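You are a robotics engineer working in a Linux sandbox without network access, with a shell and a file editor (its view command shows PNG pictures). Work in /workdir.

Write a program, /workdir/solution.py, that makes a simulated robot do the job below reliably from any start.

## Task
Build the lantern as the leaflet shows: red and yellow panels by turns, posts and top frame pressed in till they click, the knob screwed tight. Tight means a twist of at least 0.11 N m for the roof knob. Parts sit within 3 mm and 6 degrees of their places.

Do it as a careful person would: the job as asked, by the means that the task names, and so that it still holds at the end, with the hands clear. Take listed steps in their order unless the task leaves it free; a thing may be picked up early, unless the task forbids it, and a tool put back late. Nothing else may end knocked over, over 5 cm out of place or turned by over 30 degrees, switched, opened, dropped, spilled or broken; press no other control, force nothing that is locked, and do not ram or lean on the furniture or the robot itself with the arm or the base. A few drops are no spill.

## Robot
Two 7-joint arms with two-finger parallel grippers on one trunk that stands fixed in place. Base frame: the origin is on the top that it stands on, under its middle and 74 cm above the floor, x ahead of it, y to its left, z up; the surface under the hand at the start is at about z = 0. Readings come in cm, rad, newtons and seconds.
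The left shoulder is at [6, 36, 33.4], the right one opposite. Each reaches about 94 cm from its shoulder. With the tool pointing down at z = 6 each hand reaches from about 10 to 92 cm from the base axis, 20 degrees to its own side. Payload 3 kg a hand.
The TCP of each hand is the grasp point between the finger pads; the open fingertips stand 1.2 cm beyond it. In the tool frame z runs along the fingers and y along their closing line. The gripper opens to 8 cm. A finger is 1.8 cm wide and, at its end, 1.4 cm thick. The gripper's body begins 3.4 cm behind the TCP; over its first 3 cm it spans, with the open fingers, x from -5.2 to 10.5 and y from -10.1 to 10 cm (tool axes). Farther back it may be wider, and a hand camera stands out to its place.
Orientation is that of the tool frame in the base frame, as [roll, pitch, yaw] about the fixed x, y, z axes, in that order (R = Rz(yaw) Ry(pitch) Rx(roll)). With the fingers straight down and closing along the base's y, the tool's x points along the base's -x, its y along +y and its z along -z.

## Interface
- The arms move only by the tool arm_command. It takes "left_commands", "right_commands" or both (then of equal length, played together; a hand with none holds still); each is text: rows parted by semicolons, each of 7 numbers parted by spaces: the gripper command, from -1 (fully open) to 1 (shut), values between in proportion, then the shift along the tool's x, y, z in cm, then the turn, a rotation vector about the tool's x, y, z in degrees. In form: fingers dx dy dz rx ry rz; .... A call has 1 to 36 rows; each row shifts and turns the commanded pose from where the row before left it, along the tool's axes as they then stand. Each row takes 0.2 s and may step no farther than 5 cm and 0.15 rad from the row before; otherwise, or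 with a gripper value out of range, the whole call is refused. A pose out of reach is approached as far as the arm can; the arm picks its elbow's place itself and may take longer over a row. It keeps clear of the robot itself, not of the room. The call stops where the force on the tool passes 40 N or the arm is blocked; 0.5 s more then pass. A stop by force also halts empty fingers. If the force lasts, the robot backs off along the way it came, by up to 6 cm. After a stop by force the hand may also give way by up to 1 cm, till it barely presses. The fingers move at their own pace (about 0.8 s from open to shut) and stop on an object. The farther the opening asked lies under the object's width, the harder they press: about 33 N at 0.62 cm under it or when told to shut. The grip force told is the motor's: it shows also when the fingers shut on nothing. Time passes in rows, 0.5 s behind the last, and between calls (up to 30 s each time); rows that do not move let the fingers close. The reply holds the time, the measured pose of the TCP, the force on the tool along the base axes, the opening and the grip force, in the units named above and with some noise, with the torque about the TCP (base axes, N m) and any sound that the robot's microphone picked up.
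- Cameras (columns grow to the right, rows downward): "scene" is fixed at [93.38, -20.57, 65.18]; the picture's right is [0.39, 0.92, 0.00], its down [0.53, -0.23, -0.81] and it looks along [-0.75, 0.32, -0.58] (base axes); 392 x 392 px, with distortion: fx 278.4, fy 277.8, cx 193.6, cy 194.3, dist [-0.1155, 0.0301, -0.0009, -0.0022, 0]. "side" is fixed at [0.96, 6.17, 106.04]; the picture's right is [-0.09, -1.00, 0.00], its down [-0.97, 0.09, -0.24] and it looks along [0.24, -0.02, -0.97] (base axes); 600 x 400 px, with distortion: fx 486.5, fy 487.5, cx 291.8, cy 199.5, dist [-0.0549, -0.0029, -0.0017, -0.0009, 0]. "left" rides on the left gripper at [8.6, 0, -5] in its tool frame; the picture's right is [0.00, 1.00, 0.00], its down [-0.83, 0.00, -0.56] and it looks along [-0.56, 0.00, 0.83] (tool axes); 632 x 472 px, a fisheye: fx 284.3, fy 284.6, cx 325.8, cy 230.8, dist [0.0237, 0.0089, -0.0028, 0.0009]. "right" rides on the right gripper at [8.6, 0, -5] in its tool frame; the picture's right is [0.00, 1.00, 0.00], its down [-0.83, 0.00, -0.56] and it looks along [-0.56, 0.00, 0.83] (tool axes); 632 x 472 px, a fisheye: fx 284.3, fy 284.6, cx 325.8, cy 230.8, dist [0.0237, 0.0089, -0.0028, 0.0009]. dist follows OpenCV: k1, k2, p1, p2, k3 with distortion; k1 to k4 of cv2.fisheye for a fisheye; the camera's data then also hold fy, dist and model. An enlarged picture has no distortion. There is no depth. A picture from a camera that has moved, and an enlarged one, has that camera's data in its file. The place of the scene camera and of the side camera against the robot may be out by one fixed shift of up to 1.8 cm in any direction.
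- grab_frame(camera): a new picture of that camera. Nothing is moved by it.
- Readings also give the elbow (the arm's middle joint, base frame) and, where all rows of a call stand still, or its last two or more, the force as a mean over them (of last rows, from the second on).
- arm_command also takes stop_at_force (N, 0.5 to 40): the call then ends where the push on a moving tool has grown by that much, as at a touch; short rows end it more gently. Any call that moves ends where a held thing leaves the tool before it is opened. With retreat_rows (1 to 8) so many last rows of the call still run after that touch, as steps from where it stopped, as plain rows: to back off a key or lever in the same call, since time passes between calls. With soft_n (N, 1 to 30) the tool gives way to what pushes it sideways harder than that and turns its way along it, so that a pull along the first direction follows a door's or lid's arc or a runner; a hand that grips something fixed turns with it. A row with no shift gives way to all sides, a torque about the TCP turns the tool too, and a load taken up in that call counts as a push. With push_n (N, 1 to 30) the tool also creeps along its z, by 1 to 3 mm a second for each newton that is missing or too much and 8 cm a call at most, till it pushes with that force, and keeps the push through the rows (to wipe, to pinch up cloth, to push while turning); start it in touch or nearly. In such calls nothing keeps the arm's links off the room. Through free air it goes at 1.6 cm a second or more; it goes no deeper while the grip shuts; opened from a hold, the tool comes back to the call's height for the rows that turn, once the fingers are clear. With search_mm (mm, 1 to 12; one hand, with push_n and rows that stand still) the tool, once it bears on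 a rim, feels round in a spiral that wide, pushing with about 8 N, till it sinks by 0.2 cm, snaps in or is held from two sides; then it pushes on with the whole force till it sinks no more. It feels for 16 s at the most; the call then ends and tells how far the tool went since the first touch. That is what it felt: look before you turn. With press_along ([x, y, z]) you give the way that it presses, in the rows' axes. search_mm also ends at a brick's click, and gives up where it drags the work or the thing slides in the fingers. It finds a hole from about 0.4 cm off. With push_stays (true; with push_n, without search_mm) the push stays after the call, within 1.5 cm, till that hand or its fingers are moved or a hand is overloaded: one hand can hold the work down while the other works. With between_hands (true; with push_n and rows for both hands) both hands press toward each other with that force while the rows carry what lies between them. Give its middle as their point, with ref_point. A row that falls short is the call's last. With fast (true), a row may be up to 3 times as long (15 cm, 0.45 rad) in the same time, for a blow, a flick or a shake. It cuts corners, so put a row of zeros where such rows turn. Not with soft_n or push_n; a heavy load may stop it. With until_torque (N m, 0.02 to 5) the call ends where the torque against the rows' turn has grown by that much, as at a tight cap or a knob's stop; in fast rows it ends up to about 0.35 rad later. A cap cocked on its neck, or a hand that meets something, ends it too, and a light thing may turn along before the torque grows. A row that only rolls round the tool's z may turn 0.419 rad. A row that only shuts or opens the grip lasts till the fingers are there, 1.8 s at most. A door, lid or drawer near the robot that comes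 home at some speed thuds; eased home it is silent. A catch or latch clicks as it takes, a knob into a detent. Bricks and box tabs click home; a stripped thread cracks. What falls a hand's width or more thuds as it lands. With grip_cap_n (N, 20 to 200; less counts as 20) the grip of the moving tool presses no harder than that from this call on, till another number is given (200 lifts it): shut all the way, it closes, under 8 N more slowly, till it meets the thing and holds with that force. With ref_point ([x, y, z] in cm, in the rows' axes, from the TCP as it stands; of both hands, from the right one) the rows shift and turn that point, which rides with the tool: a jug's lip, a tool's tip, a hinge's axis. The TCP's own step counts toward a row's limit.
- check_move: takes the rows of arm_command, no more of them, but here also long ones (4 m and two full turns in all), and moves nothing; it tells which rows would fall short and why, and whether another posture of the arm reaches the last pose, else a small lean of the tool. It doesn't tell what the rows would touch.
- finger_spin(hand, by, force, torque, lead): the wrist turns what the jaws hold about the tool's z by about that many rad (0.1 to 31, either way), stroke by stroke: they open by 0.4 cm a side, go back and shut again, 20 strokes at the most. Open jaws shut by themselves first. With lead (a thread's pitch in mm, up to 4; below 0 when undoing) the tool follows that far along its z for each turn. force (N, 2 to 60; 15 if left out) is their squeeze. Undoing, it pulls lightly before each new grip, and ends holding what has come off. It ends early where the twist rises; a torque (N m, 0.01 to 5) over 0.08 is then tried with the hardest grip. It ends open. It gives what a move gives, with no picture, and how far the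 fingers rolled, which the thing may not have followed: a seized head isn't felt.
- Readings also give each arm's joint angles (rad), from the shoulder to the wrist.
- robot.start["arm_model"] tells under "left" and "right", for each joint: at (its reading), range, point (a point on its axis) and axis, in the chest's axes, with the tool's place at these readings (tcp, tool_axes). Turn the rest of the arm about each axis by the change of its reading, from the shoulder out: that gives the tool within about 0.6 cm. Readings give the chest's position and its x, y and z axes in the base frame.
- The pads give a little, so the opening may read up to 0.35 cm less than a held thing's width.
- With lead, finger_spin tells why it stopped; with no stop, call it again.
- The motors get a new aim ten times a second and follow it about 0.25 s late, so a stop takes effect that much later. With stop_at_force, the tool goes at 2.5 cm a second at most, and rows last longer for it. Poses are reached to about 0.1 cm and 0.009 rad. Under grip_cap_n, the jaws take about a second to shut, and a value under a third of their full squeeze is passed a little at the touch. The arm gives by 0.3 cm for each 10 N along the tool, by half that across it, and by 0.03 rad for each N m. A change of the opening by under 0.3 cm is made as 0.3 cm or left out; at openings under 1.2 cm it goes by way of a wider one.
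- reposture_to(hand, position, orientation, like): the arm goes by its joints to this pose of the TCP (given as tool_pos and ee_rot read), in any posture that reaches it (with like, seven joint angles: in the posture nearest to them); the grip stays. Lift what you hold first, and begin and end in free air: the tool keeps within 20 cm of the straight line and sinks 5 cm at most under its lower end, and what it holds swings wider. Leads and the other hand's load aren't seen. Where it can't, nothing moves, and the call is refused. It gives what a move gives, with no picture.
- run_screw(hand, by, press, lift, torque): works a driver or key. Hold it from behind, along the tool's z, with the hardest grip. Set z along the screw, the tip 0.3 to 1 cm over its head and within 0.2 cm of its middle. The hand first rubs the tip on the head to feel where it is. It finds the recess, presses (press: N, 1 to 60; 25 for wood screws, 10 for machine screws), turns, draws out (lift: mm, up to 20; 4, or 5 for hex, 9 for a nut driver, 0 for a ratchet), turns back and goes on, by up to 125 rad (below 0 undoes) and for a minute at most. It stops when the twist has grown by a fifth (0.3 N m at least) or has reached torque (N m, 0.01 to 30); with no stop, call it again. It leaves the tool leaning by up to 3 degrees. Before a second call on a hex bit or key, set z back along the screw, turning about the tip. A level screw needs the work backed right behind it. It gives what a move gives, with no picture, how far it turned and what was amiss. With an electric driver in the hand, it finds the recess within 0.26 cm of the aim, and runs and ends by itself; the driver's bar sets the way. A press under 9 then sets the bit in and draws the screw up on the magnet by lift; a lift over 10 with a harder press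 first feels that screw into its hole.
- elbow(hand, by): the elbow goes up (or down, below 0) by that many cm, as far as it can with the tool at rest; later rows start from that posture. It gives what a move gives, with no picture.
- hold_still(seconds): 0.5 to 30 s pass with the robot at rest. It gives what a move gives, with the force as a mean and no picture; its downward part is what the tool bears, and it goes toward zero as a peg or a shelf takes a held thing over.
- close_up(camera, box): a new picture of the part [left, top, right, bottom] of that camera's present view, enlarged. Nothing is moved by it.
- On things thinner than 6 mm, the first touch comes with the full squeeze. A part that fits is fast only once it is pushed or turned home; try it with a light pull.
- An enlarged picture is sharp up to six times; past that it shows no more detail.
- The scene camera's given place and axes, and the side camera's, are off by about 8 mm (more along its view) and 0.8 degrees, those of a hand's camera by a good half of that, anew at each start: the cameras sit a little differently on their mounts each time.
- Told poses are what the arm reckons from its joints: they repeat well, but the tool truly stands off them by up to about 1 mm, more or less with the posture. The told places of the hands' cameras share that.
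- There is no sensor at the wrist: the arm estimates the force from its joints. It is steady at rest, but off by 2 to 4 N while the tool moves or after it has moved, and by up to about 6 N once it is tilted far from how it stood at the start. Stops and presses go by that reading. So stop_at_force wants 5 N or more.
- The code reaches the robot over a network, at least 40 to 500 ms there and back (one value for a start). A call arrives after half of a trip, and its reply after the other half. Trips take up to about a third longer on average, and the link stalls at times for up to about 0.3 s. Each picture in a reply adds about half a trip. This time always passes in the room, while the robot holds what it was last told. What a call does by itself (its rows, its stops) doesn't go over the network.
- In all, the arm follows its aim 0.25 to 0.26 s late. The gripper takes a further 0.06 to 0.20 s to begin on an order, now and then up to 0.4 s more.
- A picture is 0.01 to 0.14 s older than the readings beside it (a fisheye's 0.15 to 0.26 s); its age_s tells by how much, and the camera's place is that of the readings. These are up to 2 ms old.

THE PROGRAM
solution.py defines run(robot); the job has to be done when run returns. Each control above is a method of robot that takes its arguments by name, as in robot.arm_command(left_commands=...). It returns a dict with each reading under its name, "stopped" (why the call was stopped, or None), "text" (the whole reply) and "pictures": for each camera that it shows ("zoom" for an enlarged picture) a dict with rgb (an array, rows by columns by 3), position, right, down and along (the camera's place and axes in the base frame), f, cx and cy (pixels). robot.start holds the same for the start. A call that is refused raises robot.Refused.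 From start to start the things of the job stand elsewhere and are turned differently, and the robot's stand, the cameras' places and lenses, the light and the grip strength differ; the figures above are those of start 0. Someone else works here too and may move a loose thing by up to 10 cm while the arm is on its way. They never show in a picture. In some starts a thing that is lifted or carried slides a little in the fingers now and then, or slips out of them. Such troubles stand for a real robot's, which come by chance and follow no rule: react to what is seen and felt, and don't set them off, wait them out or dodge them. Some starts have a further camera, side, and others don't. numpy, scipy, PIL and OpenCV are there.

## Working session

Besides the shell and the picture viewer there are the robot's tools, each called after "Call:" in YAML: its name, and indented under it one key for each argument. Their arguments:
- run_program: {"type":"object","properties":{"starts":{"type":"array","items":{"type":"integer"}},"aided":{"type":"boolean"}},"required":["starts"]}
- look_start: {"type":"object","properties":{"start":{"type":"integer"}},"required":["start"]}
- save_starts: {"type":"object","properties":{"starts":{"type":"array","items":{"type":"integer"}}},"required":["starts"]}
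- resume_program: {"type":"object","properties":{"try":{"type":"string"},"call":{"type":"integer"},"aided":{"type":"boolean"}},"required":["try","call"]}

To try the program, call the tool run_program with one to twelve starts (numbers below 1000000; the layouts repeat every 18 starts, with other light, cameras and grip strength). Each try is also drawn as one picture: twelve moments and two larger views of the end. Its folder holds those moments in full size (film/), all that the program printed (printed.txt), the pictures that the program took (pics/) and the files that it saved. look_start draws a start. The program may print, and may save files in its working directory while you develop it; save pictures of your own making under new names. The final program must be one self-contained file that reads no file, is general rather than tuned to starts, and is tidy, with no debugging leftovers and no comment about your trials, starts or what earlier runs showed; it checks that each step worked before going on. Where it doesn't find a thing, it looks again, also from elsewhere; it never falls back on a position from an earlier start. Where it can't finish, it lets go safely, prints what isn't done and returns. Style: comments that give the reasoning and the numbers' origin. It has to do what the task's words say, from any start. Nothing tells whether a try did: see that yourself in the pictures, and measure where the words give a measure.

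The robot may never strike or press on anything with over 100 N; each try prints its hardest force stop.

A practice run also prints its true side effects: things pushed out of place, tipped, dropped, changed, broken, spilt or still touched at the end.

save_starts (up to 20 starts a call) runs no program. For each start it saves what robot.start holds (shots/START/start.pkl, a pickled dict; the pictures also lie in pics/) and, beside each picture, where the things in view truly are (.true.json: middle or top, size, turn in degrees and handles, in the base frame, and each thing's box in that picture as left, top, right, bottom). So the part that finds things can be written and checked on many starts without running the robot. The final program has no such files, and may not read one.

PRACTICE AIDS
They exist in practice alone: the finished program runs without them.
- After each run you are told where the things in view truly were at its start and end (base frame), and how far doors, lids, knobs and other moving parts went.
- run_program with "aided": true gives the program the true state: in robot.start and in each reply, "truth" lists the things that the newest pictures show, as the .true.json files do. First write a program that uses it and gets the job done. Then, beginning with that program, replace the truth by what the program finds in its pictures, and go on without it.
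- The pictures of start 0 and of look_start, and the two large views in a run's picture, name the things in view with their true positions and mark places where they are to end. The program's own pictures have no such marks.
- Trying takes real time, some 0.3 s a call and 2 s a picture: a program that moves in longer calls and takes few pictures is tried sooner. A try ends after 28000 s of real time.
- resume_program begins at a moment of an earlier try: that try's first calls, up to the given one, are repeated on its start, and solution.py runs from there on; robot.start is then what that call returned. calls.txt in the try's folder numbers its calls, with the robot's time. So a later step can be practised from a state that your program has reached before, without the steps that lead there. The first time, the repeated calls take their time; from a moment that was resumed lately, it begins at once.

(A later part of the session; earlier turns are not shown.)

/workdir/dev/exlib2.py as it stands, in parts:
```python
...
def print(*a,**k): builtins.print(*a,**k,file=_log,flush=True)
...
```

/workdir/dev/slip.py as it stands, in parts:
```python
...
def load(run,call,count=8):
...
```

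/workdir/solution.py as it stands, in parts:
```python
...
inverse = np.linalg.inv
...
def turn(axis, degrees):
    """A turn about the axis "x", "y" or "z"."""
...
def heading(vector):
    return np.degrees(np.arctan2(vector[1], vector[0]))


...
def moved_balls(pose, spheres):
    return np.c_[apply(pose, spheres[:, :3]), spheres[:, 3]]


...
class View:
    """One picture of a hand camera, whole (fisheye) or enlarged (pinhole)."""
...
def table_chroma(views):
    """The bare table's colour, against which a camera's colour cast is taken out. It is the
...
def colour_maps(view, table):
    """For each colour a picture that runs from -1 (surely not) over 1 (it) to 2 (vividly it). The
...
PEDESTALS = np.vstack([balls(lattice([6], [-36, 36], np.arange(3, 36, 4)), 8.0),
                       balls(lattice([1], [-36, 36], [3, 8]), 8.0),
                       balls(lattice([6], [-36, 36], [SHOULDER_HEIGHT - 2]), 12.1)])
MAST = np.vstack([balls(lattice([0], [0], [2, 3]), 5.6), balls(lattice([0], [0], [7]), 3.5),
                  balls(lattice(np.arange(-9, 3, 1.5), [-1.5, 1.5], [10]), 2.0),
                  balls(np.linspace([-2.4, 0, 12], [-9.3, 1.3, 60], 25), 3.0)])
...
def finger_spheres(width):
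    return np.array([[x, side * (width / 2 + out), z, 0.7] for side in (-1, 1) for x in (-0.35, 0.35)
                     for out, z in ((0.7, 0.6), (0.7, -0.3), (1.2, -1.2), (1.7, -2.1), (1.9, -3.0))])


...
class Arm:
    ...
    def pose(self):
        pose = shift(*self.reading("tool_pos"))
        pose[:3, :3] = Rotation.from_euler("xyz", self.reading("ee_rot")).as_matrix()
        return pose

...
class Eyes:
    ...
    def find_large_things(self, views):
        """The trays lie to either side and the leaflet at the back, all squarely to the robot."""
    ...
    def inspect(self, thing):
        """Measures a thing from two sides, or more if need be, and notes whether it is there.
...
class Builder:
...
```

```bash
cd /workdir && cat /tmp/tray.py | head -50; sed -n 840,870p solution.py; sed -n 1026,1042p solution.py; grep -n "def sight_lantern" -A32 solution.py; sed -n 2409,2432p solution.py; grep -n "lantern.pose *=\|lantern.pose,.*=\|base.pose *=\|lantern.found_at" solution.py
```

```text
exec(open('/workdir/dev/slip.py').read())
T={198:((19.4,40.5),(40.4,40.5),(17.6,-30.7),(38.6,-30.6)),199:((28.3,37.6),(49.3,37.7),(27.5,-36.5),(48.5,-36.5)),200:((24.4,35.5),(45.4,35.5),(20.7,-35.2),(41.6,-36.1)),
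201:((23.0,35.3),(44.0,35.1),(22.5,-36.5),(43.5,-36.5)),203:((28.3,27.2),(49.3,27.1),(27.2,-46.1),(48.2,-46.2)),204:((24.4,35.5),(45.4,35.5),(22.4,-36.2),(43.4,-35.8)),
207:((19.4,40.5),(40.4,40.5),(17.5,-31.5),(38.5,-31.5)),208:((19.4,40.5),(40.4,40.5),(17.5,-31.5),(38.5,-31.5)),210:((23.8,37.8),(44.7,35.9),(22.5,-36.5),(43.5,-36.5)),
211:((29.4,30.5),(50.4,30.5),(27.5,-41.5),(48.5,-41.5)),215:((19.4,30.3),(40.4,30.5),(17.5,-41.5),(38.5,-41.5)),221:((28.3,27.2),(49.3,27.1),(27.2,-46.1),(48.2,-46.1))}
def whole(b,p):
    name=os.path.basename(p)[:-4].split('_')[1]; arm=b.arms[name=='right']
    meta=json.load(open(p[:-4]+'.json')); meta['rgb']=cv2.imread(p)[...,::-1].copy()
    v=View(meta,arm.mount); v.number=0; v.truth=None; tool=v.told@inverse(arm.camera)
    v.tool=tool; v.blockers=np.vstack([moved_balls(tool,finger_spheres(8)),PEDESTALS,MAST]); v.palm=(tool@turn('y',-68))[:3,0]
    v.colours=colour_maps(v,arm.table); return v
def wholes(run): return [p for p in sorted(glob.glob('/workdir/runs/'+run+'/pics/*.png'),key=lambda p:int(os.path.basename(p).split('_')[0])) if not os.path.basename(p).startswith('000') and 'zoom' not in p]
if __name__=='__main__':
  for s,tr in T.items():
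    run='057_start%d'%s; b=restore(run,int(sorted(glob.glob('/workdir/runs/'+run+'/cp*.pkl'))[0][-8:-4])); t=b.table
    views=[whole(b,p) for p in wholes(run)[:6]]
    def errs(): 
        o=[]
        for k,kind in ((0,RED),(2,POST)):
            st=sorted(t.stands[kind],key=lambda p:p[0,3]); o+=[st[0][:2,3]-tr[k],st[-1][:2,3]-tr[k+1]]
        return np.concatenate(o).round(2)
    e0=errs(); sh=[]
    keep=t.things; t.things=[x for x in keep if not x.kind.small]
    for tray in t.of(TRAY):
        pose,fit=b.eyes.measure(TRAY,tray.pose,views,spread(0.5,0.01,0.01,2),tray); t.move_tray(tray,pose); sh.append((round(fit.share,2),fit.count))
    print(s,e0,errs(),sh)
  save([draw(v,TRAY,t.of(TRAY)[0].pose) for v in views[:3]])
            steps = RANDOM.normal(size=(brood, 6)) * sigma * 0.7 ** k
            children = parents.copy()
            children[:, :3, :3] = Rotation.from_rotvec(steps[:, 3:]).as_matrix() @ parents[:, :3, :3]
            children[:, :3, 3] += steps[:, :3] + (parents - children)[:, :3, :3] @ self.kind.middle
            poses = np.vstack([poses, children])
            scores = self.scores(poses)
            poses = poses[np.argsort(-scores)[:10]]
        return poses[0], scores.max()

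    def seeds(self, spots, rests, yaws=None):
        """For each rest pose in each direction: the 20 best of all spots for it, and their scores."""
        for rest in rests:
            period = self.kind.period if abs(rest[2, 2]) > 0.9 else 360
            for yaw in yaws or np.arange(0, max(period, 1), 15):
                poses = np.repeat([turn("z", yaw) @ self.kind.centred(rest)], len(spots), 0)
                poses[:, :3, 3] += spots
                scores = self.scores(poses)
                top = np.argsort(-scores)[:20]
                yield poses[top], scores[top]

    def best(self, spots, rests, yaws=None):
        poses, scores = map(np.concatenate, zip(*self.seeds(spots, rests, yaws)))
        size = np.ptp(self.kind.spheres[:, :2], axis=0).max()
        return self.refine(poses[np.argsort(-scores)[:20]], spread(0.4 + 0.03 * size, 0, 0, 8))


def patch_near(view, image, point, radius):
    """Pixels along the border of the main patches of a colour round a point, and their area in cm2."""
    scale, centre = view.picture["f"] / length(point - view.eye), view.project(point)
    mask = cv2.morphologyEx((image > 0.2).astype(np.uint8), cv2.MORPH_OPEN, np.ones((3, 3)))
    borders = [border[:, 0] for border in cv2.findContours(mask, cv2.RETR_EXTERNAL, cv2.CHAIN_APPROX_NONE)[0]]

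    def fell_at(self, point):
        """Guesses that it lies under the point."""
        self.pose, self.lost = self.kind.rests[:2][-1], True
        self.pose = shift(*(point - self.middle)[:2]) @ self.pose

    def found_at(self, pose):
        """Of the upright poses that look alike, it takes the one that is turned the least."""
        if self.kind.period and pose[2, 2] > 0.9:
            turned = heading(pose[:3, 0]) - heading(self.pose[:3, 0])
            pose = pose @ turn("z", wrapped(turned, self.kind.period) - turned)
        self.pose = pose


class Table:
    """What is known to stand on the table."""
    AREA = (-8, 70), (-64, 64)      # as far as the arms can work
2360:    def sight_lantern(self, arm, held=None, load=NO_BALLS):
2361-        """Measures the lantern afresh, since it stands loose and each push may shift it. Returns
2362-        whether it is about where it was. If not, its colours tell roughly where it stands, but
2363-        with posts and panels in the way only its edges tell how it is turned."""
2364-        lantern = self.table.lantern
2365-        before, shown = lantern.pose, lantern.kind.spheres[lantern.kind.spheres[:, 2] > lantern.kind.shown[0][1][2, 3]]
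2366-
2367-        def fitted(start, view, sigma):
2368-            lantern.pose = start        # as it hides some of its own edges
2369-            return self.measure(lantern.kind, start, [view], sigma, held, load)
2370-
2371-        fits = [fitted(before, self.zoom(arm, moved_balls(before, shown)), spread(0.2, 0.08, 0.2, 1.5))]
2372-        if fits[0][1].share < 0.6:
2373-            found, _ = self.table.find(lantern.kind, [self.glance(arm, load)], around(lantern.middle),
2374-                                       without=[lantern, held])
2375-            start = shift(*(found - before)[:2, 3]) @ before
2376-            view = self.zoom(arm, moved_balls(start, shown), 1.5)
2377-            fits += [fitted(start @ turn("z", yaw), view, spread(0.5, 0.08, 0.2, 8)) for yaw in (0, -20, 20)]
2378-        pose, fit = max(fits, key=lambda entry: entry[1].share * (entry[1].count > 25))
2379-        lantern.pose, lantern.known = before, fit.share > CONFIRMED and fit.count > 25
2380-        if lantern.known:
2381-            lantern.found_at(pose)
2382-        return lantern.known and length((pose - before)[:3, 3]) < 0.7
2383-
2384-    def locate_lantern(self):
2385-        """Looks for the lantern from up to five sides; returns whether it was found."""
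2386-        lantern, wholes = self.table.lantern, []
2387-        for _ in range(5):
2388-            arm = self.planner.go_and_see(lantern, wholes)
2389-            arm.rest()
2390-            if self.sight_lantern(arm):
2391-                break
2392-            wholes.append(self.glance(arm))
    def sight_flank(self, arm):
        """Measures the finished lantern from the side, and returns the picture. The round roof
        hasn't told how the lantern is turned, so all turns are tried if the last known doesn't fit."""
        lantern, fits = self.table.lantern, []
        arm.rest()
        posts = [moved_balls(pose, POST.spheres) for kind, pose in lantern.pieces if kind is POST]
        view = self.zoom(arm, np.vstack(posts), 1.5)
        before = lantern.pose
        for yaw in sorted(range(-24, 31, 6), key=abs):
            lantern.pose = before @ turn("z", yaw)
            fits.append(self.measure(Flank(lantern.kind.parts), lantern.pose, [view], spread(0.3, 0.08, 0.2, 3), None))
            if fits[-1][1].share > 0.55:
                break
        pose, fit = max(fits, key=lambda entry: entry[1].share)
        lantern.known = fit.share > CONFIRMED
        lantern.pose = pose if lantern.known else before
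        if not lantern.known:
            raise Setback("the lantern can't be made out")
        return view

    def sight_leans(self):
        """How far each panel leans inward, by the number of its slot. A picture that is taken for
        one panel may show the next one well enough too."""
        lantern, leans, views = self.table.lantern, {}, []
2144:        self.table.lantern.pose, self.table.lantern.known = base, True
2214:        base.pose = nudged(base.pose, [*values[6:8], 0, 0, 0, values[8]])
2368:            lantern.pose = start        # as it hides some of its own edges
2379:        lantern.pose, lantern.known = before, fit.share > CONFIRMED and fit.count > 25
2381:            lantern.found_at(pose)
2418:            lantern.pose = before @ turn("z", yaw)
2424:        lantern.pose = pose if lantern.known else before
```

```bash
cd /workdir && cat > /tmp/phase.py <<'E'
import sys,glob,os,json,cv2,numpy as np,importlib.util
spec=importlib.util.spec_from_file_location('S','/workdir/solution.py'); S=importlib.util.module_from_spec(spec); spec.loader.exec_module(S)
import inspect
print(inspect.getsource(S.Arm.glance)); print(inspect.getsource(S.View.__init__)); print(inspect.getsource(S.Arm.__init__))
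E
python3 -B /tmp/phase.py; grep -n "def view_from\|def seen_by\|def _view\|def dressed" solution.py; cat dev/slip.py | head -20; cat dev/cp.py | head -40
```

```text
    def glance(self, blockers=NO_BALLS):
        return self.picture(self.link.call("grab_frame", camera=self.name), self.name, blockers)

    def __init__(self, picture, mount):
        self.picture = picture
        # The blur takes out the grain; the offset keeps colour ratios sane in black places.
        self.rgb = cv2.GaussianBlur(picture["rgb"].astype(np.float32), (0, 0), 1.0) + 4
        axes = np.array([picture["right"], picture["down"], picture["along"]]).T
        self.told = shift(*picture["position"])
        self.told[:3, :3] = Rotation.from_matrix(axes).as_matrix()
        self.blockers = NO_BALLS        # parts of the robot that stand in the picture
        self.palm = np.zeros(3)         # the normal of the plane through the eye behind which the palm hides all
        self.remount(mount)

    def __init__(self, link, name):
        self.link, self.name = link, name
        self.side = 1 if name == "left" else -1
        self.shoulder = np.array([6.0, 36.0 * self.side, SHOULDER_HEIGHT])
        self.fingers = -1.0
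        self.way_back = []      # the poses by which it came into a tight place, last first
        self.mount, self.table = np.zeros(6), None
        self.lens = View(link.robot.start["pictures"][name], self.mount)
        self.camera = inverse(self.pose) @ self.lens.told

exec(open('/workdir/dev/cp.py').read())
import json,re
def load(run,call,count=8):
    "builder at the checkpoint, and the (whole, zoom) pairs taken after it"
    b=restore(run,call); d='/workdir/runs/'+run
    pics=[p for p in sorted(glob.glob(d+'/pics/*.png'),key=lambda p:int(os.path.basename(p).split('_')[0])) if not os.path.basename(p).startswith('000')]
    out=[]
    for i,p in enumerate(pics[:-1]):
        n,name=os.path.basename(p)[:-4].split('_'); n=int(n)
        m,name2=os.path.basename(pics[i+1])[:-4].split('_')
        if n>call and name in('left','right') and name2=='zoom' and int(m)==n+1 and len(out)<count:
            arm=b.arms[name=='right']; pair=[]
            for q in (p,pics[i+1]):
                meta=json.load(open(q[:-4]+'.json')); meta['rgb']=cv2.imread(q)[...,::-1].copy()
                v=View(meta,arm.mount); v.number=0; v.truth=None
                if not pair: tool=v.told@inverse(arm.camera)
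                v.tool=tool; v.blockers=np.vstack([moved_balls(tool,finger_spheres(8)),PEDESTALS,MAST]); v.palm=(tool@turn('y',-68))[:3,0]
                v.colours=colour_maps(v,arm.table); pair.append(v)
            out.append(pair)
    return b,out
exec(open('/workdir/dev/t1.py').read())
import glob
K={k.name:k for k in (TRAY,LEAFLET,BASE,HOLDER,CANDLE,POST,RED,YELLOW,FRAME,ROOF,KNOB)}
class R: start=pickle.load(open('/workdir/shots/0/start.pkl','rb'))
def restore(run,call):
    cp=pickle.load(open('/workdir/runs/%s/cp%04d.pkl'%(run,call),'rb'))
    b=Builder(R()); t=b.table; b.link.readings.update(cp['readings'])
    k=dict(K); k['lantern']=Lantern(tuple((K[n],np.array(p)) for n,p in cp['parts']))
    for n,p,known,sd in cp['things']:
        t.things.append(Thing(k[n],np.array(p),known)); t.things[-1].set_down=sd
    t.lantern=t.of(k['lantern'])[0]; t.stands={K[n]:list(np.array(v)) for n,v in cp['stands'].items()}; t.stands[YELLOW]=t.stands[RED]
    for arm,(m,c,f,busy) in zip(b.arms,cp['arms']): arm.mount,arm.table,arm.fingers=np.array(m),np.array(c),f
    return b
```

```bash
cd /workdir && cat > /tmp/phase.py <<'E'
import sys,glob,os,json,cv2,pickle,numpy as np
exec(open('/workdir/solution.py').read())
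class R: start=pickle.load(open('/workdir/shots/0/start.pkl','rb'))
def one(run):
    global RANDOM
    RANDOM=np.random.default_rng(0)
    b=Builder(R())
    ps=[p for p in sorted(glob.glob('/workdir/runs/'+run+'/pics/*.png'),key=lambda p:int(os.path.basename(p).split('_')[0])) if not os.path.basename(p).startswith('000') and 'zoom' not in p][:6]
    every=[]
    for arm in b.arms:
        vs=[]
        for p in ps:
            if arm.name in os.path.basename(p):
                meta=json.load(open(p[:-4]+'.json')); meta['rgb']=cv2.imread(p)[...,::-1].copy()
                v=View(meta,arm.mount); tool=v.told@inverse(arm.camera)
                v.tool=tool; v.blockers=np.vstack([moved_balls(tool,finger_spheres(8)),PEDESTALS,MAST]); v.palm=(tool@turn('y',-68))[:3,0]; vs.append(v)
        arm.table=table_chroma(vs)
        for v in vs: v.colours=colour_maps(v,arm.table)
        every+=vs
    b.eyes.find_large_things(every)
    return run, round(heading(b.table.lantern.pose[:3,0]),1)
from multiprocessing import Pool
runs=[os.path.basename(r) for r in sorted(glob.glob('/workdir/runs/06[01]_start*'))]
with Pool(4) as p:
    for r in p.map(one,runs): print(r)
E
time python3 -B /tmp/phase.py
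```

```text
('060_start240', np.float64(36.3))
('060_start241', np.float64(35.2))
('060_start242', np.float64(30.6))
('060_start243', np.float64(31.5))
('060_start244', np.float64(32.4))
('060_start245', np.float64(32.8))
('060_start246', np.float64(28.6))
('060_start247', np.float64(32.5))
('060_start248', np.float64(22.6))
('060_start249', np.float64(22.6))
('060_start250', np.float64(28.0))
('060_start251', np.float64(43.0))
('061_start252', np.float64(-28.4))
('061_start253', np.float64(37.6))
('061_start254', np.float64(31.3))
('061_start255', np.float64(26.6))
('061_start256', np.float64(29.4))
('061_start257', np.float64(29.4))
real	0m12.348s
user	0m21.162s
sys	0m1.235s
```

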